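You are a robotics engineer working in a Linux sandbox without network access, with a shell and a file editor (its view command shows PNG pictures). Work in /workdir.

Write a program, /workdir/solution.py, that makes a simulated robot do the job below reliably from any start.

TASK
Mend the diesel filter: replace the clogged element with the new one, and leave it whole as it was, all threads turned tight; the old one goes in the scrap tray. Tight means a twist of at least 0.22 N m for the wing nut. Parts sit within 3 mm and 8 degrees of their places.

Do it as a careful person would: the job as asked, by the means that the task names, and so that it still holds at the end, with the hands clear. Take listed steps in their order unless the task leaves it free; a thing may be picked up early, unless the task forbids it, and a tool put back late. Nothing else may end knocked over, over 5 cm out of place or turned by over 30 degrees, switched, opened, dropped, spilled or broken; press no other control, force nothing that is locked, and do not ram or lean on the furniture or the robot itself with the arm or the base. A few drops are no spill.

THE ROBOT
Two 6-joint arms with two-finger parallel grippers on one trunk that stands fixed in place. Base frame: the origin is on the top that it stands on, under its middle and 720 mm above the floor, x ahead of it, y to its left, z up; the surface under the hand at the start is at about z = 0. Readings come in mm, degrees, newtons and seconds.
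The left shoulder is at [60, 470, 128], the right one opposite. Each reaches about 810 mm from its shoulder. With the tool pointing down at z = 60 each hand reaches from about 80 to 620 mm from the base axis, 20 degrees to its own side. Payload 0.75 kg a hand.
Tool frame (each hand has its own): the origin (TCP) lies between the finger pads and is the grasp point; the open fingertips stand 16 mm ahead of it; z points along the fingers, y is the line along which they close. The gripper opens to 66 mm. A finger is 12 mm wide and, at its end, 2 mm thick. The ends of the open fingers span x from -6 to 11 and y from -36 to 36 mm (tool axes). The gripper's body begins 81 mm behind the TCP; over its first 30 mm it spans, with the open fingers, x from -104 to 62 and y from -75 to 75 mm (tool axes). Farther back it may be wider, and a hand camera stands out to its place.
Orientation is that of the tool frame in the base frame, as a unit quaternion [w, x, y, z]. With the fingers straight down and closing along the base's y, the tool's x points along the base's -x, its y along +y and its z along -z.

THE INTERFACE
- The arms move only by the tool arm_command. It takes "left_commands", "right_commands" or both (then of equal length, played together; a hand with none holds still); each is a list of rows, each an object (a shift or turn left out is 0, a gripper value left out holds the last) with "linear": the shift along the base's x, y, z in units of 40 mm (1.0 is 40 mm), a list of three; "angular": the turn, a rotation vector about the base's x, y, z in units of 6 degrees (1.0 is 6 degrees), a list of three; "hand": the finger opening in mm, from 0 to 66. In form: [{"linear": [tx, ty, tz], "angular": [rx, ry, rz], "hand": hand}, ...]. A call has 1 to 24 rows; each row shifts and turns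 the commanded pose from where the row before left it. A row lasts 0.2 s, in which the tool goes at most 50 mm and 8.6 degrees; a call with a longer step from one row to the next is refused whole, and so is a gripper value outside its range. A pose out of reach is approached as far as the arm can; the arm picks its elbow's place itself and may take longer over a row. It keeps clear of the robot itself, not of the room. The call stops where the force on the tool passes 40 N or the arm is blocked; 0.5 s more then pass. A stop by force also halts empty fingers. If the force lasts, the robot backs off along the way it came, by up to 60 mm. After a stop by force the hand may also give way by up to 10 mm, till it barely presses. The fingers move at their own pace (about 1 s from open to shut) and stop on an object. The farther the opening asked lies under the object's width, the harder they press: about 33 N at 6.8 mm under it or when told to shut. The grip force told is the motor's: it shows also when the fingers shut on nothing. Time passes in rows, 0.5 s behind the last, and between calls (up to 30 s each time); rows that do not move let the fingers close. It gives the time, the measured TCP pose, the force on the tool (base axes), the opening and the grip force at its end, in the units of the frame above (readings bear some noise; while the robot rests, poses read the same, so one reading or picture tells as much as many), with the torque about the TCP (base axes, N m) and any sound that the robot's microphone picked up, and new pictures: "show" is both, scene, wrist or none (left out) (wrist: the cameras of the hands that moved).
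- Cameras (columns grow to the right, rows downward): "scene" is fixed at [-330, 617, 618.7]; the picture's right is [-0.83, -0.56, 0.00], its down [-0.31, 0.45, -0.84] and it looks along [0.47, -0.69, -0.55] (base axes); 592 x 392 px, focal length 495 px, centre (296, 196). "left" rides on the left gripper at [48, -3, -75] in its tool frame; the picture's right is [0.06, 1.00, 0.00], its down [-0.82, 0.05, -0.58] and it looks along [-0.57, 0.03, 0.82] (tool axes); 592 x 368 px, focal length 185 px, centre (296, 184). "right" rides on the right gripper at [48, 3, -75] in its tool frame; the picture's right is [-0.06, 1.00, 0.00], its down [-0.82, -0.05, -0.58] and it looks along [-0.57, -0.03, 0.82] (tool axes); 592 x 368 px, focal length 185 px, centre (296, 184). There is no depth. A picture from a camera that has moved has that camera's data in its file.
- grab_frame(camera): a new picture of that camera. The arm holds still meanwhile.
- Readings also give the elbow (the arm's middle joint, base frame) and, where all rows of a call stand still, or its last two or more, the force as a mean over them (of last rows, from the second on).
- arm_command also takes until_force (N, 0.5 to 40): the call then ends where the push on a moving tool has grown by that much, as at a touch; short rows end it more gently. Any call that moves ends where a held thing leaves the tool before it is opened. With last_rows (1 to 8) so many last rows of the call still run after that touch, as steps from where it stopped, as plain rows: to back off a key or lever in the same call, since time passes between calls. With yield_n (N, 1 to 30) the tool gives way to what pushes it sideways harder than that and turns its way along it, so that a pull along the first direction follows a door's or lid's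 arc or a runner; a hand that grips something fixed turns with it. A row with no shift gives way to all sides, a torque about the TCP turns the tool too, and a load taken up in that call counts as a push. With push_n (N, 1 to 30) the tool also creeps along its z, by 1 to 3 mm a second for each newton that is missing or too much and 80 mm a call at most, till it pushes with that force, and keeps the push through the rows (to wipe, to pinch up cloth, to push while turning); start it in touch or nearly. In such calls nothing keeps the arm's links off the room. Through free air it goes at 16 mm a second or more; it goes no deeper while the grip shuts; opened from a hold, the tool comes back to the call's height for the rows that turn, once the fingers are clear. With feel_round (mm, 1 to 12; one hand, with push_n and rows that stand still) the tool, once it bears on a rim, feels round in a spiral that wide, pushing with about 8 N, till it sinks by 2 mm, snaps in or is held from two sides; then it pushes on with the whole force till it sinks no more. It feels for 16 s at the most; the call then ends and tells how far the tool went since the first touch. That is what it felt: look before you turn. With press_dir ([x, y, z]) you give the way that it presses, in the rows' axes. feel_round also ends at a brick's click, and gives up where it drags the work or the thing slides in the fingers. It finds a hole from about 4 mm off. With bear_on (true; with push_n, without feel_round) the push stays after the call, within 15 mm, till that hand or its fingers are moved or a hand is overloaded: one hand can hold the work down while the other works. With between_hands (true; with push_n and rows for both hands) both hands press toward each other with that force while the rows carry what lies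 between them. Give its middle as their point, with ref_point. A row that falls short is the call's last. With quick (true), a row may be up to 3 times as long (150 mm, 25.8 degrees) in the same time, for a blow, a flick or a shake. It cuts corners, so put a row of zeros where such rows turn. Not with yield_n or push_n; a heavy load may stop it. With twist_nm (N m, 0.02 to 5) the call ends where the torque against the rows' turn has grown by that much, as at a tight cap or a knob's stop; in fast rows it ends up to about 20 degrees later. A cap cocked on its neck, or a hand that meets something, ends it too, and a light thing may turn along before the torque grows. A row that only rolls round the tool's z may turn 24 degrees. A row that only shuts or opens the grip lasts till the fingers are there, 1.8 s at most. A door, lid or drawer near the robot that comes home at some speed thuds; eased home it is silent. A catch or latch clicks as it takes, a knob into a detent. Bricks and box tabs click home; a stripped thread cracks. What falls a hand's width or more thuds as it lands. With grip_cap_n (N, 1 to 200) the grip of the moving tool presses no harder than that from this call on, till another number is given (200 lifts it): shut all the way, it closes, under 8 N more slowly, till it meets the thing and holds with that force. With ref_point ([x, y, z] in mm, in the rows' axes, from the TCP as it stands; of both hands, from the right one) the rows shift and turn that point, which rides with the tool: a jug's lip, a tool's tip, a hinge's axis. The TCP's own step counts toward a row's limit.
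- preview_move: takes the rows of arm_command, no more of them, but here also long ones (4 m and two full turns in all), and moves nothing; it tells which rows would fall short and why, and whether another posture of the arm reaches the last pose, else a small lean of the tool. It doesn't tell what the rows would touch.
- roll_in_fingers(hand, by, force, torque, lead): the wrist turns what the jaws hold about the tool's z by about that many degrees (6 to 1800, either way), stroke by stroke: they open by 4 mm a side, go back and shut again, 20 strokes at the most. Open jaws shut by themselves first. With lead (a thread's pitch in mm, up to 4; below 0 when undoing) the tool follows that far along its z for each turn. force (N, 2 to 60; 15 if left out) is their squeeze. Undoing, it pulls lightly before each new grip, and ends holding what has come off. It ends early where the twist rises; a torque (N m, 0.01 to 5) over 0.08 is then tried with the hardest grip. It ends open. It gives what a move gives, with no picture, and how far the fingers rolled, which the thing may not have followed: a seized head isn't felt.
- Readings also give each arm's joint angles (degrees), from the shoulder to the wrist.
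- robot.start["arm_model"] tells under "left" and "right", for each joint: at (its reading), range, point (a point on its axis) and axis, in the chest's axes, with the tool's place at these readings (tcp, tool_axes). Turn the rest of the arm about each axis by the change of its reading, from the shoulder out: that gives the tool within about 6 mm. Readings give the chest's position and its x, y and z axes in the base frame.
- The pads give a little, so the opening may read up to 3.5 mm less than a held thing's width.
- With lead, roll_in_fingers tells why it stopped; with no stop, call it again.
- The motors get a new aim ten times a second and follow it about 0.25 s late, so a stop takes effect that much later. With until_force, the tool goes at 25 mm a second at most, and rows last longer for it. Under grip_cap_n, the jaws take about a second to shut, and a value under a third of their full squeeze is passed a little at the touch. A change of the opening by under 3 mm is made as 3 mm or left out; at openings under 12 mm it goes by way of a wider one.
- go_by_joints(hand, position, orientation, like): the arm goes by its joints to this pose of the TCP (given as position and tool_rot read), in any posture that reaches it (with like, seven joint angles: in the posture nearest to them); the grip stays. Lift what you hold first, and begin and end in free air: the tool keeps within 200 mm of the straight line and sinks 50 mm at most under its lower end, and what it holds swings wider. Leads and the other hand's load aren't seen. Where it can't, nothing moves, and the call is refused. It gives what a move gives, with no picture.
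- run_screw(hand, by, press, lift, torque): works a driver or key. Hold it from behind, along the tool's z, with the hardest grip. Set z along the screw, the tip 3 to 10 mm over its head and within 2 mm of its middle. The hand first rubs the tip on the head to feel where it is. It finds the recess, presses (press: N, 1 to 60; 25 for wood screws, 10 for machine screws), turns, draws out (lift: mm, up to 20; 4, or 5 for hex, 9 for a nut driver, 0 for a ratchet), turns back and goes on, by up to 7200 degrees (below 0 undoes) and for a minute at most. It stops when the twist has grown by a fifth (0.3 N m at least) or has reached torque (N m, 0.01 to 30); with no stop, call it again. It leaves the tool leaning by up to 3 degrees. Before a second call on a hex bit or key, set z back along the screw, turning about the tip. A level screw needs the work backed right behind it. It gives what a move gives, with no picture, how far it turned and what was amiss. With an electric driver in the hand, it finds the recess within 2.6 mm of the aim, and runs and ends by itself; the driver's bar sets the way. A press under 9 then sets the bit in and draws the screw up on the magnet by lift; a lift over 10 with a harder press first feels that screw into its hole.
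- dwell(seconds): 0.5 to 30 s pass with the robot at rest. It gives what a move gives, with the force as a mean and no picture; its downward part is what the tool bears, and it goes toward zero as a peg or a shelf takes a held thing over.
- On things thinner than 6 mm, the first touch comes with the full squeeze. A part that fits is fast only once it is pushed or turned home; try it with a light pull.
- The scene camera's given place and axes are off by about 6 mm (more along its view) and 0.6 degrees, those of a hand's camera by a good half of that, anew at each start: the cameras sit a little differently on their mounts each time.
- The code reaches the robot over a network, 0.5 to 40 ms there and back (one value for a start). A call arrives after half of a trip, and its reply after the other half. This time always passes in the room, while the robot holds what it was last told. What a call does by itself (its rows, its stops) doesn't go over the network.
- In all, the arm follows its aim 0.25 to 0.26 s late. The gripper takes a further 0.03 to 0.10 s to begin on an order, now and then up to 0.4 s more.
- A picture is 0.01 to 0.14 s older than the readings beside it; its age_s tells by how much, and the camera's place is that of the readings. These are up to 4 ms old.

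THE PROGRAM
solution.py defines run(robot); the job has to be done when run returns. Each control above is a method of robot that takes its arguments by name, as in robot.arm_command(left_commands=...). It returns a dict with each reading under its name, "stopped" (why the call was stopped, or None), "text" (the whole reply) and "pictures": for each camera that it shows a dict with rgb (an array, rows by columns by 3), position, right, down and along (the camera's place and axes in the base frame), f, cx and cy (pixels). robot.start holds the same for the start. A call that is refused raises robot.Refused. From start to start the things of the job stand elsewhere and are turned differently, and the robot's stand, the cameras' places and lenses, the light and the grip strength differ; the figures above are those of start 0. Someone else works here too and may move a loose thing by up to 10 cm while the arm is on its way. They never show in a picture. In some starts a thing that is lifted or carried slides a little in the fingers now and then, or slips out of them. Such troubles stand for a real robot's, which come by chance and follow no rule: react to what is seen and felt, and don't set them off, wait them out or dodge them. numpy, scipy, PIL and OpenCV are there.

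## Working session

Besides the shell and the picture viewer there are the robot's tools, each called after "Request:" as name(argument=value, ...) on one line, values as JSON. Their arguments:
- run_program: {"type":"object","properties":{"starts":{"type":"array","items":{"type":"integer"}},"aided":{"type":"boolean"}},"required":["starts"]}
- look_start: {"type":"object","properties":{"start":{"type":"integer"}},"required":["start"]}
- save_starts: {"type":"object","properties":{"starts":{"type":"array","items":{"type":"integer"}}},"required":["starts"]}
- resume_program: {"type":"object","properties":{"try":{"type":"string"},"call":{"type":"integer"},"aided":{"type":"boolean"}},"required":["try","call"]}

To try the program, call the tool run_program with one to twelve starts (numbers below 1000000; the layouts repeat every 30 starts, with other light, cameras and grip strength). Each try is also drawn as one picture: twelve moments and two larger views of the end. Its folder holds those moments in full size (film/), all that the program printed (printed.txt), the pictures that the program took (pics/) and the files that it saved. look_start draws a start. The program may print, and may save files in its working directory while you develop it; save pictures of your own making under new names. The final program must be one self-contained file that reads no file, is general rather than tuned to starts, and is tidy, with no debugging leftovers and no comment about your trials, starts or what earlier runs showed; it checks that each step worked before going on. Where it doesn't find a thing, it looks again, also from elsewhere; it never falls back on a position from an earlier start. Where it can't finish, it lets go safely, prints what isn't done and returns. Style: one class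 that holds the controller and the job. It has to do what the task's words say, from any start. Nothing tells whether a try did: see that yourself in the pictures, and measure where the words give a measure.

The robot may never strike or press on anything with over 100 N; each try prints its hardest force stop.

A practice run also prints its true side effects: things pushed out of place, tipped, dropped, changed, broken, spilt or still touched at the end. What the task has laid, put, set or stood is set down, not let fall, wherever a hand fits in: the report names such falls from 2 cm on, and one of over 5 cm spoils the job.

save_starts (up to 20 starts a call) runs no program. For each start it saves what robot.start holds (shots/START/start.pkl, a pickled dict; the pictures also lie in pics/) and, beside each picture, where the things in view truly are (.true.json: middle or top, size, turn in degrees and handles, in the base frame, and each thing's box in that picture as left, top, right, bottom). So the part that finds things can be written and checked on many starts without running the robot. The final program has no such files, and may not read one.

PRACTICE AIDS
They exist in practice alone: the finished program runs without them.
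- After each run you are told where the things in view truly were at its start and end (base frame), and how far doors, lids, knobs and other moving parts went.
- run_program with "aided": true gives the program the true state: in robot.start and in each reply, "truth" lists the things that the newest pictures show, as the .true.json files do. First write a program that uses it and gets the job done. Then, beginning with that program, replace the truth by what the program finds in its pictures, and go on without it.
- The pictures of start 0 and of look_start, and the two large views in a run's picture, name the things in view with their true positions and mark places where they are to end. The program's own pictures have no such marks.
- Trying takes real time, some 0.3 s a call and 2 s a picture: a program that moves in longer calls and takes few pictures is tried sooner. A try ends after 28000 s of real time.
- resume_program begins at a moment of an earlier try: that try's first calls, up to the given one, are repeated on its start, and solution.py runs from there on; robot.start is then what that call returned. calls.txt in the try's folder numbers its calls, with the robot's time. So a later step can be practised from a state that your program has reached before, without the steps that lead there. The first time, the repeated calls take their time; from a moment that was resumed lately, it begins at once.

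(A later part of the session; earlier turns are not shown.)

```bash
cd /workdir && cat src/60_job.py; cat dev/log.py dev/mk.sh
```

```text
    # ------------------------------------------------------------------ handling

    def stand_by(self, hand):
        if self.arms[hand].goal is not None:
            self.rise(hand, TRAVEL + 15)
        self.move(hand, [235, SIDE[hand] * 335, 295], DOWN, step=35)

    def use(self, hand):
        """Make room for a hand to work."""
        if self.active not in (None, hand):
            self.stand_by(self.active)
        self.active = hand

    def travel(self, hand, place, rot, opening=None):
        """Up to where the hand and its load clear everything, and across to a place."""
        self.use(hand)
        load = self.arms[hand].load
        z = TRAVEL if load is None else self.carry_height(load)
        self.rise(hand, z)
        self.move(hand, np.r_[place[:2], z], rot, opening=opening)

    def stud_rot(self, hand, part):
        """The tool's axes for handling a part at the filter."""
        lean = self.lean_for(hand, np.r_[self.stud, self.carry_height(part)])
        return pointing_down(self.heading(hand, self.stud), lean), lean

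    def find_stud(self, hand):
        """Measure the stud's place afresh from where the hand is; gives the view."""
        view = self.look(hand)
        stud, share = self.fit_stud([view], self.stud)
        if share < 0.6:
            raise Trouble('the filter head is not where it was')
        self.stud = stud
        return view

    def grasp(self, hand, part, rot):
        """Come down round a part and shut the fingers on it."""
        z = part.foot[2] + part.grip
        self.poise(hand, np.r_[part.foot[:2], max(z + 6, part.foot[2] + part.height + 22)], rot)
        if part.name == 'washer' and not part.mounted:
            self.sink(hand, z + 5, stride=10)
            if self.sink(hand, z - 5):
                self.move(hand, self.pose(hand)[0] + 0.6 * UP, rot)
        elif self.sink(hand, z, stride=15):
            raise Lost('the fingers met something beside the %s' % part.name)
        self.shut_on(hand, part)

    def shut_on(self, hand, part):
        self.set_fingers(hand, 0)
        if abs(self.width(hand) - part.width) > 3:
            raise Lost('the fingers did not shut on the %s' % part.name)
        position, rot = self.pose(hand)
        part.held_foot, part.held_axis = (part.foot - position) @ rot * [1, 0, 1], UP @ rot * [1, 0, 1]
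        self.arms[hand].load = part

    def let_go(self, hand):
        """Stop pressing and open the fingers round the part that they hold."""
        arm = self.arms[hand]
        part, (position, rot) = arm.load, self.pose(hand)
        self.move(hand, position + 0.3 * UP, arm.goal[1])
        part.foot, arm.load = position + rot @ part.held_foot, None
        self.set_fingers(hand, part.opening)

    def set_down(self, hand, place, rot):
        """Stand the held part on the surface at a place."""
        part = self.arms[hand].load
        self.travel(hand, place, rot)
        position = place - rot @ part.held_foot
        self.move(hand, position + 25 * UP, rot, step=20)
        self.move(hand, position + 6 * UP, rot, step=5)
        if not self.sink(hand, position[2] - 6):
            raise Trouble('the %s found nothing to stand on' % part.name)
        self.let_go(hand)
        part.foot[2], part.mounted, part.hand, part.yaw = place[2], False, hand, self.yaw(hand)

    def check_hold(self, hand, view):
        """Measure how the part sits in the fingers."""
        part = self.arms[hand].load
        foot, axis, share = self.fit_held(view, part)
        if share > 0.5:
            part.held_foot, part.held_axis = foot, axis

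    def fetch(self, hand, part, lean):
        """Pick up a part that stands loose, looking for it on the way."""
        for _ in range(4):
            wings = [part.yaw, part.yaw + 180] if part.name == 'wing nut' else None
            rot = pointing_down(self.best_yaw(hand, part, part.foot, lean, wings)[0], lean)
            self.travel(hand, part.foot, rot, part.opening)
            self.move(hand, part.foot + (part.height + 50) * UP, rot)
            views = [self.look(hand)]
            foot, likeness = self.spot_part(part, views, part.foot, 8)
            if likeness < 0.3:
                raise Trouble('the %s is not where it was' % part.name)
            part.foot = self.fit_part(part, views, foot)[0]
            if wings:
                part.yaw = self.wing_direction(views, part.foot)[0] - 90
                rot = pointing_down(self.yaw(hand) + wrap(part.yaw - self.yaw(hand), 180))
            self.grasp(hand, part, rot)
            return

    def thread_on(self, hand, rot):
        """Lower the held part over the stud until it rests; gives the height of its foot there."""
        part = self.arms[hand].load
        self.travel(hand, self.stud, rot)
        self.check_hold(hand, self.find_stud(hand))
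        rot = from_vector(np.degrees(np.cross(rot @ part.held_axis, UP))) @ rot if part.height > 50 else rot
        hole = part.held_foot + (STUD_TOP - part.gate) * part.held_axis
        over = -(rot @ part.held_foot)[2]
        for offset in ((0, 0), (1.3, 0), (-1.3, 0), (0, 1.3), (0, -1.3)):
            xy = self.stud + offset - (rot @ hole)[:2]
            if part.gate < STUD_TOP and offset == (0, 0):
                self.poise(hand, np.r_[xy, STUD_TOP + over], rot, within=1.0)
                self.sink(hand, part.gate + 14 + over, stride=20)
            self.poise(hand, np.r_[xy, part.gate + 3 + over], rot)
            if not self.sink(hand, part.gate - 5 + over):
                if not self.sink(hand, part.seat + 9 + over, stride=12):
                    self.sink(hand, part.seat - 5 + over)
            height = self.pose(hand)[0][2] - over
            if height < part.gate - 4 or part.name == 'wing nut':
                return height
            self.rise(hand, part.gate + 6 + over)
            self.check_hold(hand, self.look(hand))
        raise Trouble('the %s does not go over the stud' % part.name)

    # ------------------------------------------------------------------ the wing nut

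    def nut_yaws(self, hand):
        """The half turn in which the gripper's long side stays away from the mast."""
        return -SIDE[hand] * 10 - 90, -SIDE[hand] * 10 + 90

    def grip_nut(self, hand, yaw):
        """Take the nut on the stud by the ends of its wings, near a yaw; gives the yaw."""
        nut = self.parts['wing nut']
        self.arms[hand].load = None
        self.set_fingers(hand, nut.opening)
        if abs(yaw - self.yaw(hand)) > 5:
            self.roll(hand, yaw - self.yaw(hand))
        view = self.find_stud(hand)
        nut.foot[:2] = self.stud
        heading, clearness = self.wing_direction([view], nut.foot)
        error = wrap(heading - 90 - yaw, 180)
        if clearness > 0.3 and abs(error) > 6:
            yaw += error
            self.roll(hand, error)
        self.poise(hand, nut.foot + nut.grip * UP, pointing_down(yaw), drop=5, within=0.5)
        self.shut_on(hand, nut)
        return yaw

    def turn_nut(self, hand, angle):
        nut, climb = self.parts['wing nut'], angle / 360 * PITCH
        self.roll(hand, angle, climb)
        nut.foot[2] += climb
        self.arms[hand].goal = self.pose(hand)

    def nut_is_free(self, hand):
        """Pull lightly: a nut that is off its thread comes up."""
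        position, rot = self.pose(hand)
        self.move(hand, position + 3 * UP, rot, step=1.5)
        if self.pose(hand)[0][2] > position[2] + 1.4:
            return True
        self.move(hand, position, rot, step=1.5)
        return False

    def twist(self, hand):
        """Torque against a clockwise turn, the wrist's own friction included."""
        return self.now[hand + '_ft_torque'][2]

    def unscrew_nut(self, hand):
        nut, (low, high), views = self.parts['wing nut'], self.nut_yaws(hand), []
        for yaw in (low + 15, high - 15):
            self.travel(hand, self.stud, pointing_down(yaw), nut.opening)
            views.append(self.find_stud(hand))
        self.stud = self.fit_stud(views, self.stud)[0]
        nut.foot = np.r_[self.stud, nut.seat]
        yaw = low - 20 + (self.wing_direction(views, nut.foot)[0] - 90 - low + 20) % 180
        self.travel(hand, self.stud, pointing_down(yaw))
        for _ in range(16):
            self.turn_nut(hand, high - self.grip_nut(hand, yaw))
            yaw = self.yaw(hand) - 180
            if nut.foot[2] > nut.seat + 3 and self.nut_is_free(hand):
                return
        raise Trouble('the wing nut does not come off')

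    def screw_on_nut(self, hand):
        nut, (low, high) = self.parts['wing nut'], self.nut_yaws(hand)
        self.fetch(hand, nut, 0)
        for _ in range(4):
            self.thread_on(hand, pointing_down(high))
            nut.foot = np.r_[self.stud, nut.gate - 0.5]
            self.roll(hand, -180)
            if not self.nut_is_free(hand):
                break
        else:
            raise Trouble('the wing nut does not take the thread')
        nut.mounted = True
        friction, twist = [], 0.0
        for stroke in range(14):
            left = self.grip_nut(hand, self.yaw(hand) + 180) - low
            while left > 1:
                angle = 45 if stroke < 6 else np.clip((TIGHTEN_TO - twist) / 0.025, 2.5, 10)
                self.turn_nut(hand, -min(left, angle))
                left -= angle
                if stroke < 6:
                    friction.append(self.twist(hand))
                twist = max(twist - 0.03, self.twist(hand) - np.median(friction))
                if twist >= TIGHTEN_TO:
                    self.roll(hand, 2)
                    self.let_go(hand)
                    return twist
        raise Trouble('the wing nut does not get tight')

    # ------------------------------------------------------------------ the job

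    def survey_table(self):
        """Look over the table with both hands and calibrate them by the pictures."""
        for hand in SIDE:
            self.guess_aim(hand)
            self.stand_by(hand)
            self.take_aim(hand)
        for hand, side in SIDE.items():
            for x, y, z, yaw, pitch, roll in ((170, 160, 270, 0, 0, 0), (170, 70, 215, 65, 0, 0), (150, 50, 215, 0, 0, -14),
                                              (170, 70, 215, -65, 0, 0), (60, 210, 240, -120, 0, 0), (110, 280, 215, -170, 0, 0),
                                              (100, 240, 210, 0, 18, 0), (190, 260, 190, -20, 0, 8)):
                rot = turn('x', side * roll) @ turn('z', side * yaw) @ turn('y', pitch) @ DOWN
                self.move(hand, [x, side * y, z], rot, step=35)
                self.add_to_survey(self.look(hand))
            self.stand_by(hand)
            self.set_white(hand)
        return self.calibrate()

    def find_things(self):
        element, corner, size = self.parts['new element'], np.array([-80.0, -420.0]), (450, 840)
        self.stud = self.spot_filter(self.survey)
        self.tray, tray_likeness = self.spot_tray(self.survey, corner, size)
        spot, likeness = self.peak(self.likeness(element, self.survey, corner, 1.5, (300, 560), 9), corner, 1.5)
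        if self.stud is None or tray_likeness < 0.4 or likeness < 0.4:
            raise Trouble('the filter, the new element or the scrap tray does not show')
        element.foot = np.r_[spot, 9]
        self.map_ground()

    def nearer_hand(self, place):
        return min(SIDE, key=lambda hand: np.linalg.norm(place[:2] - self.arms[hand].points[1, :2]))

    def plan_parking(self, part):
        """The hand that takes a part off the filter, and the place and the tool's axes to stand it at."""
        plans = []
        for hand in SIDE:
            lean = self.stud_rot(hand, part)[1]
            if lean == 0 or part.name == 'cover' or hand == self.nearer_hand(self.stud):
                lean = lean if part.name == 'cover' else 0
                cost, foot, yaw = self.parking_spot(hand, part, lean)
                if foot is not None:
                    cost += 3 * lean + 15 * (hand != self.active) + 20 * (hand != self.nearer_hand(self.stud))
                    plans.append((cost, hand, lean, foot, pointing_down(yaw, lean)))
        if not plans:
            raise Trouble('there is no room for the %s' % part.name)
        return min(plans, key=lambda plan: plan[0])[1:]

    def take_off(self, hand, part, lean):
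        """Lift a part off the stud."""
        rot = pointing_down(self.heading(hand, self.stud), lean)
        self.travel(hand, self.stud, rot, part.opening)
        self.find_stud(hand)
        part.foot = np.r_[self.stud, part.seat]
        self.grasp(hand, part, rot)

    def strip(self, part):
        """Take a part off the filter and stand it on the table."""
        hand, part.lean, place, rot = self.plan_parking(part)
        if part.name == 'wing nut':
            self.unscrew_nut(hand)
        else:
            self.take_off(hand, part, part.lean)
        self.rise(hand, self.carry_height(part), step=8)
        self.check_hold(hand, self.look(hand))
        self.set_down(hand, place, rot)

    def scrap(self, part):
        hand = self.nearer_hand(self.tray.middle)
        lean = self.stud_rot(hand, part)[1]
        self.take_off(hand, part, lean)
        self.rise(hand, self.carry_height(part), step=8)
        self.check_hold(hand, self.look(hand))
        place = np.r_[self.tray.middle, 4]
        self.set_down(hand, place, pointing_down(self.best_yaw(hand, part, place, lean)[0], lean))

    def mount(self, part):
        hand = part.hand or self.nearer_hand(part.foot)
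        lean = self.stud_rot(hand, part)[1] if part.height > 50 else 0
        self.fetch(hand, part, lean)
        height = self.thread_on(hand, pointing_down(self.heading(hand, self.stud), lean))
        if abs(height - part.seat) > 3:
            raise Trouble('the %s does not go home' % part.name)
        self.let_go(hand)
        part.mounted = True

    def run(self):
        self.survey_table()
        self.find_things()
        for name in ('wing nut', 'washer', 'cover', 'spring'):
            self.strip(self.parts[name])
        self.scrap(self.parts['old element'])
        for name in ('new element', 'spring', 'cover', 'washer'):
            self.mount(self.parts[name])
        self.screw_on_nut(self.parts['wing nut'].hand)
        self.stand_by(self.active)


def run(robot):
    FilterJob(robot).run()
import pickle, traceback
np.set_printoptions(precision=2, suppress=True, linewidth=200)
LOG = open('out.txt', 'w')
def P(*a): print(*a, file=LOG, flush=True)
def short(a):
    if isinstance(a, Record): return getattr(a, 'name', 'view' if hasattr(a, 'rgb') else str(a.__dict__))
    if isinstance(a, np.ndarray): return 'R' if a.shape == (3, 3) else str(a)
    if isinstance(a, (float, np.floating)): return '%.2f' % a
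    if isinstance(a, (list, tuple)): return '(' + ', '.join(short(b) for b in a[:6]) + ')'
    return str(a)
class Counted:
    def __init__(s, r): s.r = r; s.start = r.start; s.Refused = r.Refused; s.n = 0; s.truth = None
    def __getattr__(s, k):
        f = getattr(s.r, k)
        def g(**kw):
            s.n += 1; o = f(**kw)
            if o.get('truth'): s.truth = o['truth']
            extra = [l for l in o['text'].split('\n') if ': ' not in l[:45] or 'sound' in l or 'heard' in l]
            extra = [l for l in extra if l.strip() and 'joints allow' not in l and 'picture' not in l and '.png' not in l]
            if extra: P('      !! call', s.n, extra)
            return o
        return g
class Dev(FilterJob):
    depth = 0
    def look(s, hand):
        s.robot.truth = None
        v = FilterJob.look(s, hand); load = s.arms[hand].load
        v.truth = {t['name']: t for t in s.robot.truth or []}; v.call = s.robot.n; v.stack = list(s.names); v.stud = s.stud
        v.load = load and (load.name, load.held_foot.copy(), load.held_axis.copy()); v.feet = {p.name: (None if p.foot is None else p.foot.copy(), p.mounted) for p in s.parts.values()}
        s.views.append(v)
        if s.stud is not None:
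            P(' ' * 2 * s.depth + 'view %d call %d tcp' % (len(s.views) - 1, s.robot.n), v.tcp, '|', '; '.join('%s %s y%d t%d' % (n.split()[-1] if 'element' not in n else n[:3], [int(a) for a in t['centre']], t['yaw'], t['tilt']) for n, t in v.truth.items() if any(k in n for k in ('filter head', 'element', 'cover', 'washer', 'wing', 'spring'))))
        return v
    def twist(s, hand):
        t = FilterJob.twist(s, hand); q = s.fine_joints(hand); a = s.inverse(hand, *s.arms[hand].aim, q)
        P(' ' * 2 * s.depth + 'twist %.2f lag %.2f yaw %.1f w %.1f' % (t, (q - a)[5], s.yaw(hand), s.width(hand)), s.now[hand + '_ft_torque'][2]); return t
    def snapshot(s, name):
        d = {k: v for k, v in s.__dict__.items() if k not in ('robot', 'views', 'survey', 'matches', 'now')}
        s.snaps[name] = pickle.dumps({k: v for k, v in d.items() if k != 'snaps' and (k != 'ground')})
def logged(name):
    f = getattr(FilterJob, name)
    def g(s, *a, **kw):
        pad = ' ' * 2 * s.depth; big = name in BIG
        if big: P(pad + '> %s %s [call %d, %.0f s]' % (name, short(a), s.robot.n, s.now['time_s'])); s.depth += 1; s.names.append(name + short(a))
        if name in SNAP: s.snapshot(s.robot.n)
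        n0 = s.robot.n
        try: r = f(s, *a, **kw)
        finally:
            if big: s.depth -= 1; s.names.pop()
        tail = ''
        if a and isinstance(a[0], str) and a[0] in SIDE and not big:
            h = a[0]; p = s.pose(h)[0]; tail = '| n%d at %s F %s w %.1f g %.0f' % (s.robot.n - n0, p, s.now[h + '_force'], s.width(h), s.now[h + '_gripper_force'])
            if name == 'poise': tail += ' miss %s' % (p - a[1])
        if not big or r is not None: P(pad + '%s %s -> %s %s' % (name, short([b for b in a if not isinstance(b, list)]) if not big else '', short(r), tail))
        return r
    setattr(Dev, name, g)
BIG = 'survey_table find_things strip scrap mount unscrew_nut screw_on_nut fetch thread_on set_down take_off grasp grip_nut recover search right_up seek_filter seek_tray'.split()
SNAP = 'strip scrap mount screw_on_nut'.split()
for n in BIG + 'poise sink shut_on let_go fit_held fit_stud fit_part spot_part spot_tray spot_filter wing_direction nut_is_free plan_parking turn_nut'.split():
    if hasattr(FilterJob, n): logged(n)
def finish(j):
    for v in j.views + j.survey:
        v.tints = {}
        if v.features: v.features.descriptors = None
    d = {k: v for k, v in j.__dict__.items() if k != 'robot'}; d['start'] = j.robot.start
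    pickle.dump(d, open('state.pkl', 'wb'))
def run(robot):
    j = Dev(Counted(robot)); j.views = []; j.names = []; j.snaps = {}
    try: j.run()
    except Exception: P(traceback.format_exc()); print(traceback.format_exc()[-300:])
    P('END', j.robot.n, j.now['time_s'])
    if j.white and 'truth' in robot.start:
        for cam in ('scene',):
            for t in robot.grab_frame(camera=cam).get('truth', []): P('   ', t['name'], t['centre'], t['yaw'], t['tilt'])
    finish(j)
#!/bin/bash
# usage: mk.sh experiment.py
cd /workdir; cat src/[0-9]*.py > solution.py; echo >> solution.py; cat "$@" >> solution.py; python3 -m py_compile solution.py
```

```bash
cd /workdir && dev/mk.sh dev/log.py
```

```text
(no output)
```

Request:
run_program(starts=[0], aided=true)

```text
start 0: the program ran to its end; ended at 460 s after 360 calls; force stops 0; side effects: df new is still touched; picture: runs/034_start0/film.png
truly, at the start (base frame, mm): filter head middle [153.0, 61.0, 72.0], turned -85.0 degrees; new element middle [90.0, 302.0, 39.0], turned -43.0 degrees; filter cover middle [153.0, 61.0, 87.0], turned -85.0 degrees; copper washer middle [153.0, 61.0, 135.0], turned -85.0 degrees; wing nut middle [153.0, 61.0, 147.0], turned -85.0 degrees; leaflet middle [401.0, 20.0, 133.0], turned -95.0 degrees; scrap tray middle [108.0, -226.0, 18.0], turned -114.0 degrees; filter board middle [79.0, 291.0, 11.0], turned -77.0 degrees; thick short bolt middle [452.0, 469.0, 11.0], turned 67.0 degrees; thin short bolt middle [478.0, 505.0, 9.0], turned 105.0 degrees
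truly, at the end (base frame, mm): filter head middle [152.0, 65.0, 72.0], turned -86.0 degrees; new element middle [153.0, 64.0, 74.0], turned -41.0 degrees; filter cover middle [-46.0, 181.0, 47.0], turned -119.0 degrees; copper washer middle [232.0, 311.0, 2.0], turned -68.0 degrees; wing nut middle [232.0, 215.0, 11.0], turned 21.0 degrees; clogged element middle [107.0, -222.0, 34.0], turned -88.0 degrees; leaflet middle [401.0, 20.0, 133.0], turned -95.0 degrees; filter board middle [79.0, 291.0, 11.0], turned -77.0 degrees; scrap tray middle [108.0, -226.0, 18.0], turned -114.0 degrees
nt(self.parts[name])
    ~~~~~~~~~~^^^^^^^^^^^^^^^^^^
  File "solution.py", line 1209, in g
    try: r = f(s, *a, **kw)
             ~^^^^^^^^^^^^^
  File "solution.py", line 1144, in mount
    raise Trouble('the %s does not go home' % part.name)
<run_path>.Trouble: the new element does not go home
```

```bash
cd /workdir && cut -c1-230 runs/034_start0/out.txt
```

```text
> survey_table () [call 0, 0 s]
      !! call 7 ['taken']
      !! call 10 ['taken']
      !! call 13 ['taken']
      !! call 16 ['taken']
      !! call 19 ['taken']
      !! call 22 ['taken']
      !! call 26 ['taken']
      !! call 29 ['taken']
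      !! call 34 ['taken']
      !! call 37 ['taken']
      !! call 40 ['taken']
      !! call 43 ['taken']
      !! call 46 ['taken']
      !! call 49 ['taken']
      !! call 53 ['taken']
      !! call 56 ['taken']
survey_table  -> 0.22 
> find_things () [call 58, 71 s]
  spot_filter () -> [158.21  61.4 ] 
  spot_tray ([ -80. -420.], (450, 840)) -> ({'middle': array([ 115. , -222.5]), 'yaw': 66}, 0.54) 
> strip (wing nut) [call 58, 71 s]
  plan_parking (wing nut) -> (left, 0, [236. 216.   0.], R) 
  > unscrew_nut (left) [call 58, 71 s]
      !! call 61 ['taken']
    view 16 call 61 tcp [157.12  61.74 189.61] | head [153, 61, 72] y-85 t0; new [90, 302, 39] y-43 t0; cover [153, 61, 87] y-85 t0; washer [153, 61, 135] y-85 t0; nut [153, 61, 147] y-85 t0
    fit_stud ([158.21  61.4 ]) -> ([158.6   61.04], 0.95) 
      !! call 64 ['taken']
    view 17 call 64 tcp [159.14  61.04 189.61] | head [153, 61, 72] y-85 t0; new [90, 302, 39] y-43 t0; cover [153, 61, 87] y-85 t0; washer [153, 61, 135] y-85 t0; nut [153, 61, 147] y-85 t0
    fit_stud ([158.6   61.04]) -> ([158.14  60.78], 0.92) 
    fit_stud ([158.14  60.78]) -> ([158.3   60.84], 0.96) 
    wing_direction ([158.3   60.84 137.  ]) -> (-84.64, 0.76) 
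    > grip_nut (left, 5.36) [call 65, 86 s]
      !! call 68 ['taken']
      view 18 call 68 tcp [159.44  60.74 190.42] | head [153, 61, 72] y-85 t0; new [90, 302, 39] y-43 t0; cover [153, 61, 87] y-85 t0; washer [153, 61, 135] y-85 t0; nut [153, 61, 147] y-85 t0
      fit_stud ([158.3   60.84]) -> ([158.07  61.16], 0.97) 
      wing_direction ([158.07  61.16 137.  ]) -> (-85.72, 0.90) 
      poise (left, [158.07  61.16 159.5 ], R) -> None | n6 at [158.67  61.1  159.51] F [0.1, -0.3, 2.6] w 58.1 g 0 miss [ 0.6  -0.06  0.01]
      shut_on (left, wing nut) -> None | n1 at [158.49  60.8  159.22] F [0.4, -1.5, 7.0] w 42.9 g 33
    grip_nut  -> 5.36 
    turn_nut (left, 74.64) -> None | n1 at [158.59  60.6  159.42] F [1.2, 0.9, 5.5] w 42.9 g 34
    > grip_nut (left, -100.49) [call 76, 97 s]
      !! call 80 ['taken']
      view 19 call 80 tcp [157.99  60.86 156.59] | head [153, 61, 72] y-85 t0; new [90, 302, 39] y-43 t0; cover [153, 61, 87] y-85 t0; washer [153, 61, 136] y-85 t0; nut [153, 61, 148] y-11 t0
      fit_stud ([158.07  61.16]) -> ([158.9   61.18], 0.94) 
      wing_direction ([158.9   61.18 137.26]) -> (-10.17, 0.88) 
      poise (left, [158.9   61.18 159.76], R) -> None | n4 at [158.8   61.48 158.32] F [-0.7, -0.1, 1.9] w 57.8 g 0 miss [-0.11  0.3  -1.44]
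      shut_on (left, wing nut) -> None | n1 at [158.89  61.57 158.12] F [-0.1, -0.2, 5.1] w 42.2 g 33
    grip_nut  -> -100.49 
    turn_nut (left, 180.49) -> None | n1 at [158.4   59.77 158.75] F [0.2, -1.9, 4.4] w 42.2 g 33
    > grip_nut (left, -100.97) [call 86, 111 s]
      !! call 90 ['taken']
      view 20 call 90 tcp [159.7   61.86 155.29] | head [153, 61, 72] y-85 t0; new [90, 302, 39] y-43 t0; cover [153, 61, 87] y-85 t0; washer [153, 61, 136] y-85 t0; nut [153, 61, 148] y169 t0
      fit_stud ([158.9   61.18]) -> ([158.92  61.28], 0.95) 
      wing_direction ([158.92  61.28 137.89]) -> (-11.06, 0.90) 
      poise (left, [158.92  61.28 160.39], R) -> None | n4 at [158.7   61.08 160.63] F [-0.7, -0.8, 2.6] w 58.4 g 0 miss [-0.22 -0.21  0.24]
      shut_on (left, wing nut) -> None | n1 at [158.59  60.69 160.44] F [1.3, 0.6, 6.8] w 42.9 g 33
    grip_nut  -> -100.97 
    turn_nut (left, 180.97) -> None | n1 at [158.69  60.71 161.04] F [0.3, -1.5, 7.9] w 42.9 g 33
    > grip_nut (left, -100.24) [call 96, 125 s]
      !! call 100 ['taken']
      view 21 call 100 tcp [156.78  60.77 158.2 ] | head [153, 61, 72] y-85 t0; new [90, 302, 39] y-43 t0; cover [153, 61, 87] y-85 t0; washer [153, 61, 136] y-85 t0; nut [153, 61, 149] y-10 t0
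      fit_stud ([158.92  61.28]) -> ([158.74  61.21], 0.92) 
      wing_direction ([158.74  61.21 138.51]) -> (-9.66, 0.88) 
      poise (left, [158.74  61.21 161.01], R) -> None | n6 at [158.98  60.61 162.01] F [0.0, 0.4, 2.2] w 57.8 g 0 miss [ 0.24 -0.6   1.  ]
      shut_on (left, wing nut) -> None | n1 at [158.58  60.48 161.51] F [-0.5, -0.9, 5.5] w 43.2 g 33
    grip_nut  -> -100.24 
    turn_nut (left, 180.24) -> None | n1 at [158.68  60.9  162.01] F [-0.6, -0.9, 8.6] w 43.2 g 33
    > grip_nut (left, -100.65) [call 108, 141 s]
      !! call 112 ['taken']
      view 22 call 112 tcp [158.6   60.69 159.92] | head [153, 61, 72] y-85 t0; new [90, 302, 39] y-43 t0; cover [153, 61, 87] y-85 t0; washer [153, 61, 136] y-85 t0; nut [153, 61, 150] y170 t0
      fit_stud ([158.74  61.21]) -> ([158.87  61.3 ], 0.92) 
      wing_direction ([158.87  61.3  139.14]) -> (-9.38, 0.89) 
      poise (left, [158.87  61.3  161.64], R) -> None | n2 at [159.29  61.2  160.82] F [-0.3, -1.1, 2.4] w 58.1 g 0 miss [ 0.42 -0.1  -0.82]
      shut_on (left, wing nut) -> None | n1 at [158.79  61.27 160.32] F [-0.4, -0.5, 8.2] w 42.6 g 33
    grip_nut  -> -100.65 
    turn_nut (left, 180.65) -> None | n1 at [158.6   59.78 161.05] F [-0.4, -0.3, 3.3] w 42.6 g 33
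    > grip_nut (left, -100.72) [call 116, 152 s]
      !! call 120 ['taken']
      view 23 call 120 tcp [159.1   61.29 158.91] | head [153, 61, 72] y-85 t0; new [90, 302, 39] y-43 t0; cover [153, 61, 87] y-85 t0; washer [153, 61, 136] y-85 t0; nut [153, 61, 150] y-10 t0
      fit_stud ([158.87  61.3 ]) -> ([158.99  61.25], 0.97) 
      wing_direction ([158.99  61.25 139.77]) -> (-10.03, 0.92) 
      poise (left, [158.99  61.25 162.27], R) -> None | n4 at [159.28  61.4  163.12] F [0.8, -4.3, 0.5] w 57.4 g 0 miss [0.28 0.16 0.86]
      shut_on (left, wing nut) -> None | n1 at [158.78  61.42 163.12] F [1.2, -6.1, 0.2] w 43.6 g 33
    grip_nut  -> -100.72 
    turn_nut (left, 180.72) -> None | n1 at [158.68  60.03 163.77] F [-0.6, -3.2, -6.3] w 43.6 g 33
    nut_is_free (left) -> False | n2 at [158.19  61.2  163.75] F [0.7, -3.1, 3.0] w 43.6 g 33
    > grip_nut (left, -101.13) [call 128, 167 s]
      !! call 132 ['taken']
      view 24 call 132 tcp [158.49  60.39 163.58] | head [153, 62, 72] y-85 t0; new [90, 302, 39] y-43 t0; cover [153, 62, 87] y-85 t0; washer [153, 62, 136] y-85 t0; nut [153, 62, 151] y170 t0
      fit_stud ([158.99  61.25]) -> ([158.43  62.45], 0.92) 
      wing_direction ([158.43  62.45 140.39]) -> (-10.16, 0.92) 
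      poise (left, [158.43  62.45 162.89], R) -> None | n2 at [158.47  62.59 162.81] F [0.5, -0.4, 2.9] w 58.4 g 0 miss [ 0.05  0.14 -0.09]
      shut_on (left, wing nut) -> None | n1 at [158.37  62.49 162.61] F [-0.9, 0.7, 6.3] w 42.9 g 33
    grip_nut  -> -101.13 
    turn_nut (left, 181.13) -> None | n1 at [158.28  61.6  162.93] F [-0.5, 0.3, 2.8] w 42.6 g 32
    nut_is_free (left) -> False | n2 at [157.97  62.69 162.79] F [0.7, -3.9, 1.9] w 42.6 g 32
    > grip_nut (left, -100.81) [call 138, 180 s]
      !! call 142 ['taken']
      view 25 call 142 tcp [159.18  62.11 162.93] | head [153, 63, 72] y-86 t0; new [90, 302, 39] y-43 t0; cover [153, 63, 87] y-86 t0; washer [153, 63, 136] y-86 t0; nut [153, 63, 151] y-10 t0
      fit_stud ([158.43  62.45]) -> ([158.21  63.74], 0.97) 
      wing_direction ([158.21  63.74 141.02]) -> (-9.46, 0.95) 
      poise (left, [158.21  63.74 163.52], R) -> None | n4 at [158.77  63.5  164.8 ] F [1.1, -3.2, 2.0] w 57.8 g 0 miss [ 0.56 -0.24  1.28]
      shut_on (left, wing nut) -> None | n1 at [158.16  63.52 164.9 ] F [1.0, -3.4, 4.7] w 43.6 g 33
    grip_nut  -> -100.81 
    turn_nut (left, 180.81) -> None | n1 at [158.06  63.01 165.34] F [0.1, -5.1, 3.1] w 43.6 g 33
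    nut_is_free (left) -> False | n2 at [157.75  63.62 165.32] F [0.2, -2.7, -4.9] w 43.6 g 33
    > grip_nut (left, -100.97) [call 150, 195 s]
      !! call 154 ['taken']
      view 26 call 154 tcp [158.78  62.51 166.47] | head [153, 64, 72] y-86 t0; new [90, 302, 39] y-43 t0; cover [153, 64, 87] y-86 t0; washer [153, 64, 136] y-86 t0; nut [153, 64, 152] y170 t0
      fit_stud ([158.21  63.74]) -> ([157.99  64.4 ], 0.95) 
      wing_direction ([157.99  64.4  141.65]) -> (-9.50, 0.93) 
      poise (left, [157.99  64.4  164.15], R) -> None | n6 at [158.66  64.09 164.1 ] F [0.4, -0.7, 1.9] w 58.4 g 0 miss [ 0.67 -0.3  -0.05]
      shut_on (left, wing nut) -> None | n1 at [157.96  64.49 161.89] F [0.0, 2.1, 1.9] w 42.2 g 33
    grip_nut  -> -100.97 
    turn_nut (left, 180.97) -> None | n1 at [157.77  63.19 162.43] F [0.6, -1.8, 4.4] w 42.2 g 33
    nut_is_free (left) -> False | n2 at [157.76  64.09 162.4 ] F [0.1, 1.1, -8.4] w 42.2 g 34
    > grip_nut (left, -100.65) [call 164, 213 s]
      !! call 168 ['taken']
      view 27 call 168 tcp [157.78  61.19 164.79] | head [152, 65, 72] y-86 t0; new [90, 302, 39] y-43 t0; cover [152, 65, 87] y-86 t0; washer [152, 65, 136] y-86 t0; nut [152, 65, 153] y-9 t0
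      fit_stud ([157.99  64.4 ]) -> ([158.04  65.13], 0.95) 
      wing_direction ([158.04  65.13 142.28]) -> (-8.58, 0.96) 
      poise (left, [158.04  65.13 164.78], R) -> None | n6 at [158.76  65.21 164.18] F [0.6, -0.7, 2.5] w 58.1 g 0 miss [ 0.73  0.08 -0.6 ]
      shut_on (left, wing nut) -> None | n1 at [157.75  65.12 163.67] F [-0.9, 0.2, 9.4] w 42.6 g 33
    grip_nut  -> -100.65 
    turn_nut (left, 180.65) -> None | n1 at [157.77  64.21 163.71] F [0.8, -4.1, 5.2] w 42.6 g 33
    nut_is_free (left) -> True | n1 at [157.45  64.71 166.28] F [0.5, 1.7, -2.7] w 42.6 g 32
      !! call 180 ['taken']
  view 28 call 180 tcp [157.32  65.13 190.19] | head [152, 65, 72] y-86 t0; new [90, 302, 39] y-43 t0; cover [152, 65, 87] y-86 t0; washer [152, 65, 136] y-86 t0; nut [152, 66, 179] y171 t0
  fit_held (view, wing nut) -> ([-0.08  0.04 21.43], [ 0.01  0.   -1.  ], 0.69) 
  > set_down (left, [236. 216.   0.], R) [call 180, 232 s]
    sink (left, 15.43) -> True | n7 at [236.39 216.24  21.43] F [0.0, -0.5, 8.5] w 42.6 g 32
    let_go (left) -> None | n2 at [236.6  215.74  21.72] F [-2.0, 1.8, -0.7] w 57.4 g 0
> strip (washer) [call 192, 247 s]
  plan_parking (washer) -> (left, 0, [236. 312.   0.], R) 
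  > take_off (left, washer, 0) [call 192, 247 s]
      !! call 196 ['taken']
    view 29 call 196 tcp [157.81  66.94 190.97] | head [152, 65, 72] y-86 t0; new [90, 302, 39] y-43 t0; cover [152, 65, 87] y-86 t0; washer [152, 65, 136] y-86 t0; nut [232, 215, 11] y21 t0
    fit_stud ([158.04  65.13]) -> ([157.76  65.19], 0.92) 
    > grasp (left, washer, R) [call 196, 254 s]
      poise (left, [157.76  65.19 159.  ], R) -> None | n6 at [157.56  64.97 159.69] F [-0.1, 0.1, 1.9] w 39.6 g 0 miss [-0.2  -0.22  0.69]
      sink (left, 150.00) -> False | n1 at [157.6   64.33 149.19] F [0.3, -0.4, 1.4] w 39.6 g 0
      shut_on (left, washer) -> None | n1 at [157.78  64.43 148.89] F [0.6, 0.6, 5.3] w 22.4 g 33
      !! call 207 ['taken']
  view 30 call 207 tcp [157.32  64.51 189.38] | head [152, 65, 72] y-86 t0; new [90, 302, 39] y-43 t0; cover [152, 65, 87] y-86 t0; washer [152, 65, 176] y-86 t0; nut [232, 215, 11] y21 t0
  fit_held (view, washer) -> ([ 0.53  0.25 15.14], [-0.01  0.   -1.  ], 1.00) 
  > set_down (left, [236. 312.   0.], R) [call 207, 266 s]
    sink (left, 9.14) -> True | n6 at [236.81 310.85  16.91] F [2.0, 0.5, 14.2] w 22.4 g 33
    let_go (left) -> None | n2 at [235.43 310.23  17.1 ] F [1.4, -1.9, -0.9] w 39.3 g 0
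> strip (cover) [call 218, 278 s]
  plan_parking (cover) -> (left, 0.00, [-40. 180.   0.], R) 
  > take_off (left, cover, 0.00) [call 218, 278 s]
      !! call 222 ['taken']
    view 31 call 222 tcp [157.2   65.82 189.37] | head [152, 65, 72] y-86 t0; new [90, 302, 39] y-43 t0; cover [152, 65, 87] y-86 t0; washer [232, 311, 2] y-68 t0; nut [232, 215, 11] y21 t0
    fit_stud ([157.76  65.19]) -> ([157.67  65.24], 0.95) 
    > grasp (left, cover, R) [call 222, 287 s]
      poise (left, [157.67  65.24 156.  ], R) -> None | n2 at [157.68  65.17 156.88] F [-0.2, -0.5, 2.1] w 65.3 g 0 miss [ 0.01 -0.07  0.88]
      sink (left, 110.00) -> False | n3 at [157.99  64.97 110.39] F [1.3, -0.2, 2.2] w 65.3 g 0
      shut_on (left, cover) -> None | n1 at [157.88  65.07 109.79] F [-0.7, -2.0, 7.0] w 56.4 g 33
      !! call 231 ['taken']
  view 32 call 231 tcp [158.09  64.47 221.95] | head [152, 65, 72] y-86 t0; new [90, 302, 39] y-43 t0; cover [153, 64, 199] y-86 t0; washer [232, 311, 2] y-68 t0; nut [232, 215, 11] y21 t0; clo [152, 65, 70] y-86 t0
  fit_held (view, cover) -> ([-0.49  0.06 68.56], [ 0.02  0.   -1.  ], 0.92) 
  > set_down (left, [-40. 180.   0.], R) [call 231, 300 s]
    sink (left, 62.56) -> True | n6 at [-40.16 180.71  68.84] F [1.5, -0.3, 8.8] w 56.4 g 33
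    let_go (left) -> None | n2 at [-39.85 180.71  68.86] F [0.5, 1.1, -0.8] w 66.0 g 0
> strip (spring) [call 243, 313 s]
  plan_parking (spring) -> (left, 0, [320. 312.   0.], R) 
  > take_off (left, spring, 0) [call 243, 313 s]
      !! call 247 ['taken']
    view 33 call 247 tcp [159.53  65.02 189.88] | head [152, 65, 72] y-86 t0; new [90, 302, 39] y-43 t0; spring [152, 65, 110] y-86 t0; cover [-46, 181, 47] y-119 t0; washer [232, 311, 2] y-68 t0; nut [232, 215, 11] y21 t0; clo [1
    fit_stud ([157.67  65.24]) -> ([157.87  64.62], 1.00) 
    > grasp (left, spring, R) [call 247, 320 s]
      poise (left, [157.87  64.62 141.  ], R) -> None | n10 at [157.62  64.79 139.19] F [0.5, -1.1, 3.7] w 34.0 g 0 miss [-0.25  0.18 -1.81]
      sink (left, 121.00) -> False | n2 at [158.05  64.3  121.3 ] F [0.8, -0.3, 2.0] w 34.0 g 0
      shut_on (left, spring) -> None | n1 at [157.75  64.8  119.89] F [0.0, -2.0, 5.5] w 15.8 g 33
      !! call 263 ['taken']
  view 34 call 263 tcp [157.71  65.11 190.27] | head [152, 65, 72] y-86 t0; new [90, 302, 39] y-43 t0; spring [153, 65, 180] y-86 t0; cover [-46, 181, 47] y-119 t0; washer [232, 311, 2] y-68 t0; nut [232, 215, 11] y21 t0; clo [152
  fit_held (view, spring) -> ([-0.26  0.   19.89], [ 0.  0. -1.], 0.00) 
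  > set_down (left, [320. 312.   0.], R) [call 263, 339 s]
    sink (left, 13.89) -> True | n8 at [319.88 312.32  20.59] F [-2.3, 1.5, 16.3] w 15.8 g 33
    let_go (left) -> None | n2 at [319.38 311.84  20.6 ] F [-0.4, -0.9, -0.1] w 33.7 g 0
> scrap (old element) [call 276, 353 s]
  > take_off (right, old element, 12.00) [call 276, 353 s]
      !! call 281 ['taken']
    view 35 call 281 tcp [158.31  63.87 187.83] | head [152, 65, 72] y-86 t0; new [90, 302, 39] y-43 t0; spring [315, 312, 10] y-100 t0; cover [-46, 181, 47] y-119 t0; washer [232, 311, 2] y-68 t0; nut [232, 215, 11] y21 t0; clo [
    fit_stud ([157.87  64.62]) -> ([157.91  65.72], 1.00) 
    > grasp (right, old element, R) [call 281, 366 s]
      poise (right, [157.91  65.72 122.  ], R) -> None | n8 at [157.78  66.24 121.38] F [0.2, 1.6, 2.0] w 62.0 g 0 miss [-0.14  0.53 -0.62]
      sink (right, 91.00) -> False | n2 at [158.29  66.15  90.85] F [-0.3, 0.9, 2.0] w 62.0 g 0
      shut_on (right, old element) -> None | n1 at [158.49  65.85  90.34] F [0.2, 0.5, 5.6] w 42.9 g 33
      !! call 295 ['taken']
  view 36 call 295 tcp [158.46  66.12 204.36] | head [152, 65, 72] y-86 t0; new [90, 302, 39] y-43 t0; spring [315, 312, 10] y-100 t0; cover [-46, 181, 47] y-119 t0; washer [232, 311, 2] y-68 t0; nut [232, 215, 11] y21 t0; clo [15
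  fit_held (view, old element) -> ([11.12  0.25 49.61], [-0.19  0.   -0.98], 0.82) 
  > set_down (right, [ 115.  -222.5    4. ], R) [call 295, 384 s]
    sink (right, 48.84) -> True | n9 at [ 115.12 -220.33   54.39] F [0.2, -2.1, 12.2] w 42.9 g 33
    let_go (right) -> None | n2 at [ 115.26 -220.71   54.8 ] F [-0.5, -3.2, -1.1] w 62.0 g 0
> mount (new element) [call 310, 400 s]
  > fetch (left, new element, 0.00) [call 310, 400 s]
      !! call 316 ['taken']
    view 37 call 316 tcp [ 95.39 299.87 119.62] | head [152, 65, 72] y-86 t0; new [90, 302, 39] y-43 t0; spring [315, 312, 10] y-100 t0; cover [-46, 181, 47] y-119 t0; washer [232, 311, 2] y-68 t0; nut [232, 215, 11] y21 t0; clo [
    spot_part (new element, [ 95.5 300.    9. ], 8) -> ([ 95.5 301.4   9. ], 0.87) 
    fit_part (new element, [ 95.5 301.4   9. ]) -> ([ 95.06 301.79   9.  ], 0.91) 
    > grasp (left, new element, R) [call 316, 412 s]
      poise (left, [ 95.06 301.79  91.  ], R) -> None | n10 at [ 95.46 301.76  90.51] F [0.4, -1.3, 1.9] w 61.7 g 0 miss [ 0.4  -0.03 -0.49]
      sink (left, 60.00) -> False | n4 at [ 94.89 301.02  59.55] F [-0.1, 0.1, 2.4] w 61.7 g 0
      shut_on (left, new element) -> None | n1 at [ 95.33 301.73  58.55] F [-0.2, 1.2, 2.4] w 40.9 g 33
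  > thread_on (left, R) [call 331, 429 s]
      !! call 335 ['taken']
    view 38 call 335 tcp [158.08  66.51 204.36] | head [152, 65, 72] y-86 t0; new [153, 66, 185] y-41 t0; spring [315, 312, 10] y-100 t0; cover [-46, 181, 47] y-119 t0; washer [232, 311, 2] y-68 t0; nut [232, 215, 11] y21 t0; clo 
    fit_stud ([157.91  65.72]) -> ([158.37  64.65], 0.95) 
    fit_held (view, new element) -> ([ 0.37  0.02 50.01], [ 0.  0. -1.], 0.69) 
    poise (left, [158.47  64.13 196.  ], R) -> None | n2 at [158.21  64.05 194.96] F [0.4, -0.2, 1.2] w 40.9 g 33 miss [-0.26 -0.09 -1.05]
    sink (left, 188.00) -> False | n7 at [158.74  63.81 187.96] F [-0.5, -0.5, 2.3] w 40.9 g 33
    sink (left, 99.00) -> False | n8 at [158.63  64.41  98.29] F [-0.1, 0.0, 2.2] w 40.9 g 33
    sink (left, 85.00) -> True | n7 at [158.74  64.51  93.58] F [-1.4, 0.4, 2.0] w 40.9 g 32
  thread_on  -> 43.58 
Traceback (most recent call last):
  File "solution.py", line 1231, in run
    try: j.run()
         ~~~~~^^
  File "solution.py", line 1155, in run
    self.mount(self.parts[name])
    ~~~~~~~~~~^^^^^^^^^^^^^^^^^^
  File "solution.py", line 1209, in g
    try: r = f(s, *a, **kw)
             ~^^^^^^^^^^^^^
  File "solution.py", line 1144, in mount
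    raise Trouble('the %s does not go home' % part.name)
<run_path>.Trouble: the new element does not go home

END 359 459.7
    filter head [152.0, 65.0, 72.0] -86.0 0
    new element [153.0, 64.0, 74.0] -41.0 0
    filter spring [315.0, 312.0, 10.0] -100.0 0
    filter cover [-46.0, 181.0, 47.0] -119.0 0
    copper washer [232.0, 311.0, 2.0] -68.0 0
    wing nut [232.0, 215.0, 11.0] 21.0 0
    clogged element [107.0, -222.0, 34.0] -88.0 0
    leaflet [401.0, 20.0, 133.0] -95.0 0
    filter board [79.0, 291.0, 11.0] -77.0 0
    scrap tray [108.0, -226.0, 18.0] -114.0 0
```

View /workdir/runs/034_start0/film.png

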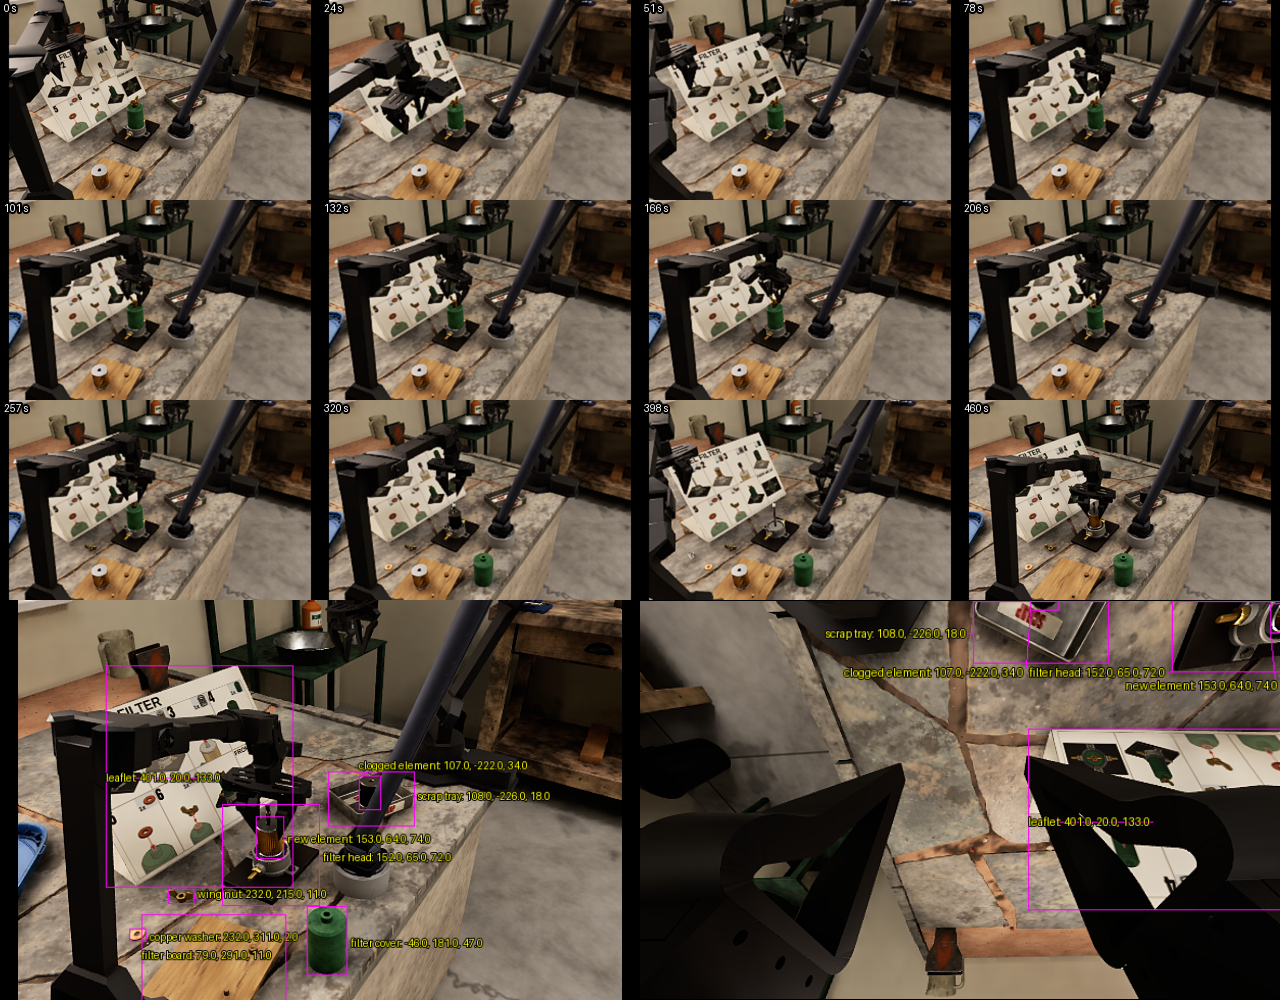

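```bash
cd /workdir && ls -ld --time-style=full-iso runs/* | awk '{print $7, $9}' | cut -c1-8,19- | tail -36 | column -c 200; ls -l --time-style=full-iso runs/034_start0 runs/034_start0/pics | awk '{print $5,$7,$9}' | head -40; head -30 runs/034_start0/calls.txt | cut -c1-200
```

```text
  
  
8410 00:00:00.000000000 calls.txt
4096 19:25:31.263743350 film
1712568 00:00:00.000000000 film.png
18454 19:24:40.759745618 out.txt
4096 19:24:40.745916891 pics
301 19:24:39.735745664 printed.txt
66393 19:11:32.760162536 solution.py
31502933 19:24:40.791745616 state.pkl
  
  
  
195 00:00:00.000000000 000_left.json
336774 00:00:00.000000000 000_left.png
196 00:00:00.000000000 000_right.json
321821 00:00:00.000000000 000_right.png
197 00:00:00.000000000 000_scene.json
396506 00:00:00.000000000 000_scene.png
196 00:00:00.000000000 008_left.json
341576 00:00:00.000000000 008_left.png
195 00:00:00.000000000 012_left.json
337617 00:00:00.000000000 012_left.png
194 00:00:00.000000000 015_left.json
338678 00:00:00.000000000 015_left.png
196 00:00:00.000000000 019_left.json
337438 00:00:00.000000000 019_left.png
197 00:00:00.000000000 022_left.json
324470 00:00:00.000000000 022_left.png
199 00:00:00.000000000 026_left.json
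318383 00:00:00.000000000 026_left.png
194 00:00:00.000000000 031_left.json
332679 00:00:00.000000000 031_left.png
195 00:00:00.000000000 034_left.json
339241 00:00:00.000000000 034_left.png
197 00:00:00.000000000 040_right.json
319967 00:00:00.000000000 040_right.png
196 00:00:00.000000000 044_right.json
322371 00:00:00.000000000 044_right.png
194 00:00:00.000000000 047_right.json
1 1.6 s arm_command
2 2.3 s go_by_joints
3 4.4 s arm_command
4 5.2 s go_by_joints
5 6.9 s arm_command
6 7.6 s arm_command
7 7.7 s grab_frame
8 10.3 s arm_command
9 11.0 s arm_command
10 11.0 s grab_frame
11 14.0 s arm_command
12 14.8 s arm_command
13 14.8 s grab_frame
14 17.8 s arm_command
15 18.5 s arm_command
16 18.5 s grab_frame
17 20.8 s arm_command
18 21.5 s arm_command
19 21.5 s grab_frame
20 23.7 s arm_command
21 24.4 s arm_command
22 24.4 s grab_frame
23 30.0 s arm_command
24 31.3 s arm_command
25 32.0 s arm_command
26 32.0 s grab_frame
27 33.9 s arm_command
28 34.6 s arm_command
29 34.6 s grab_frame
30 36.1 s arm_commandbash: column: command not found
```

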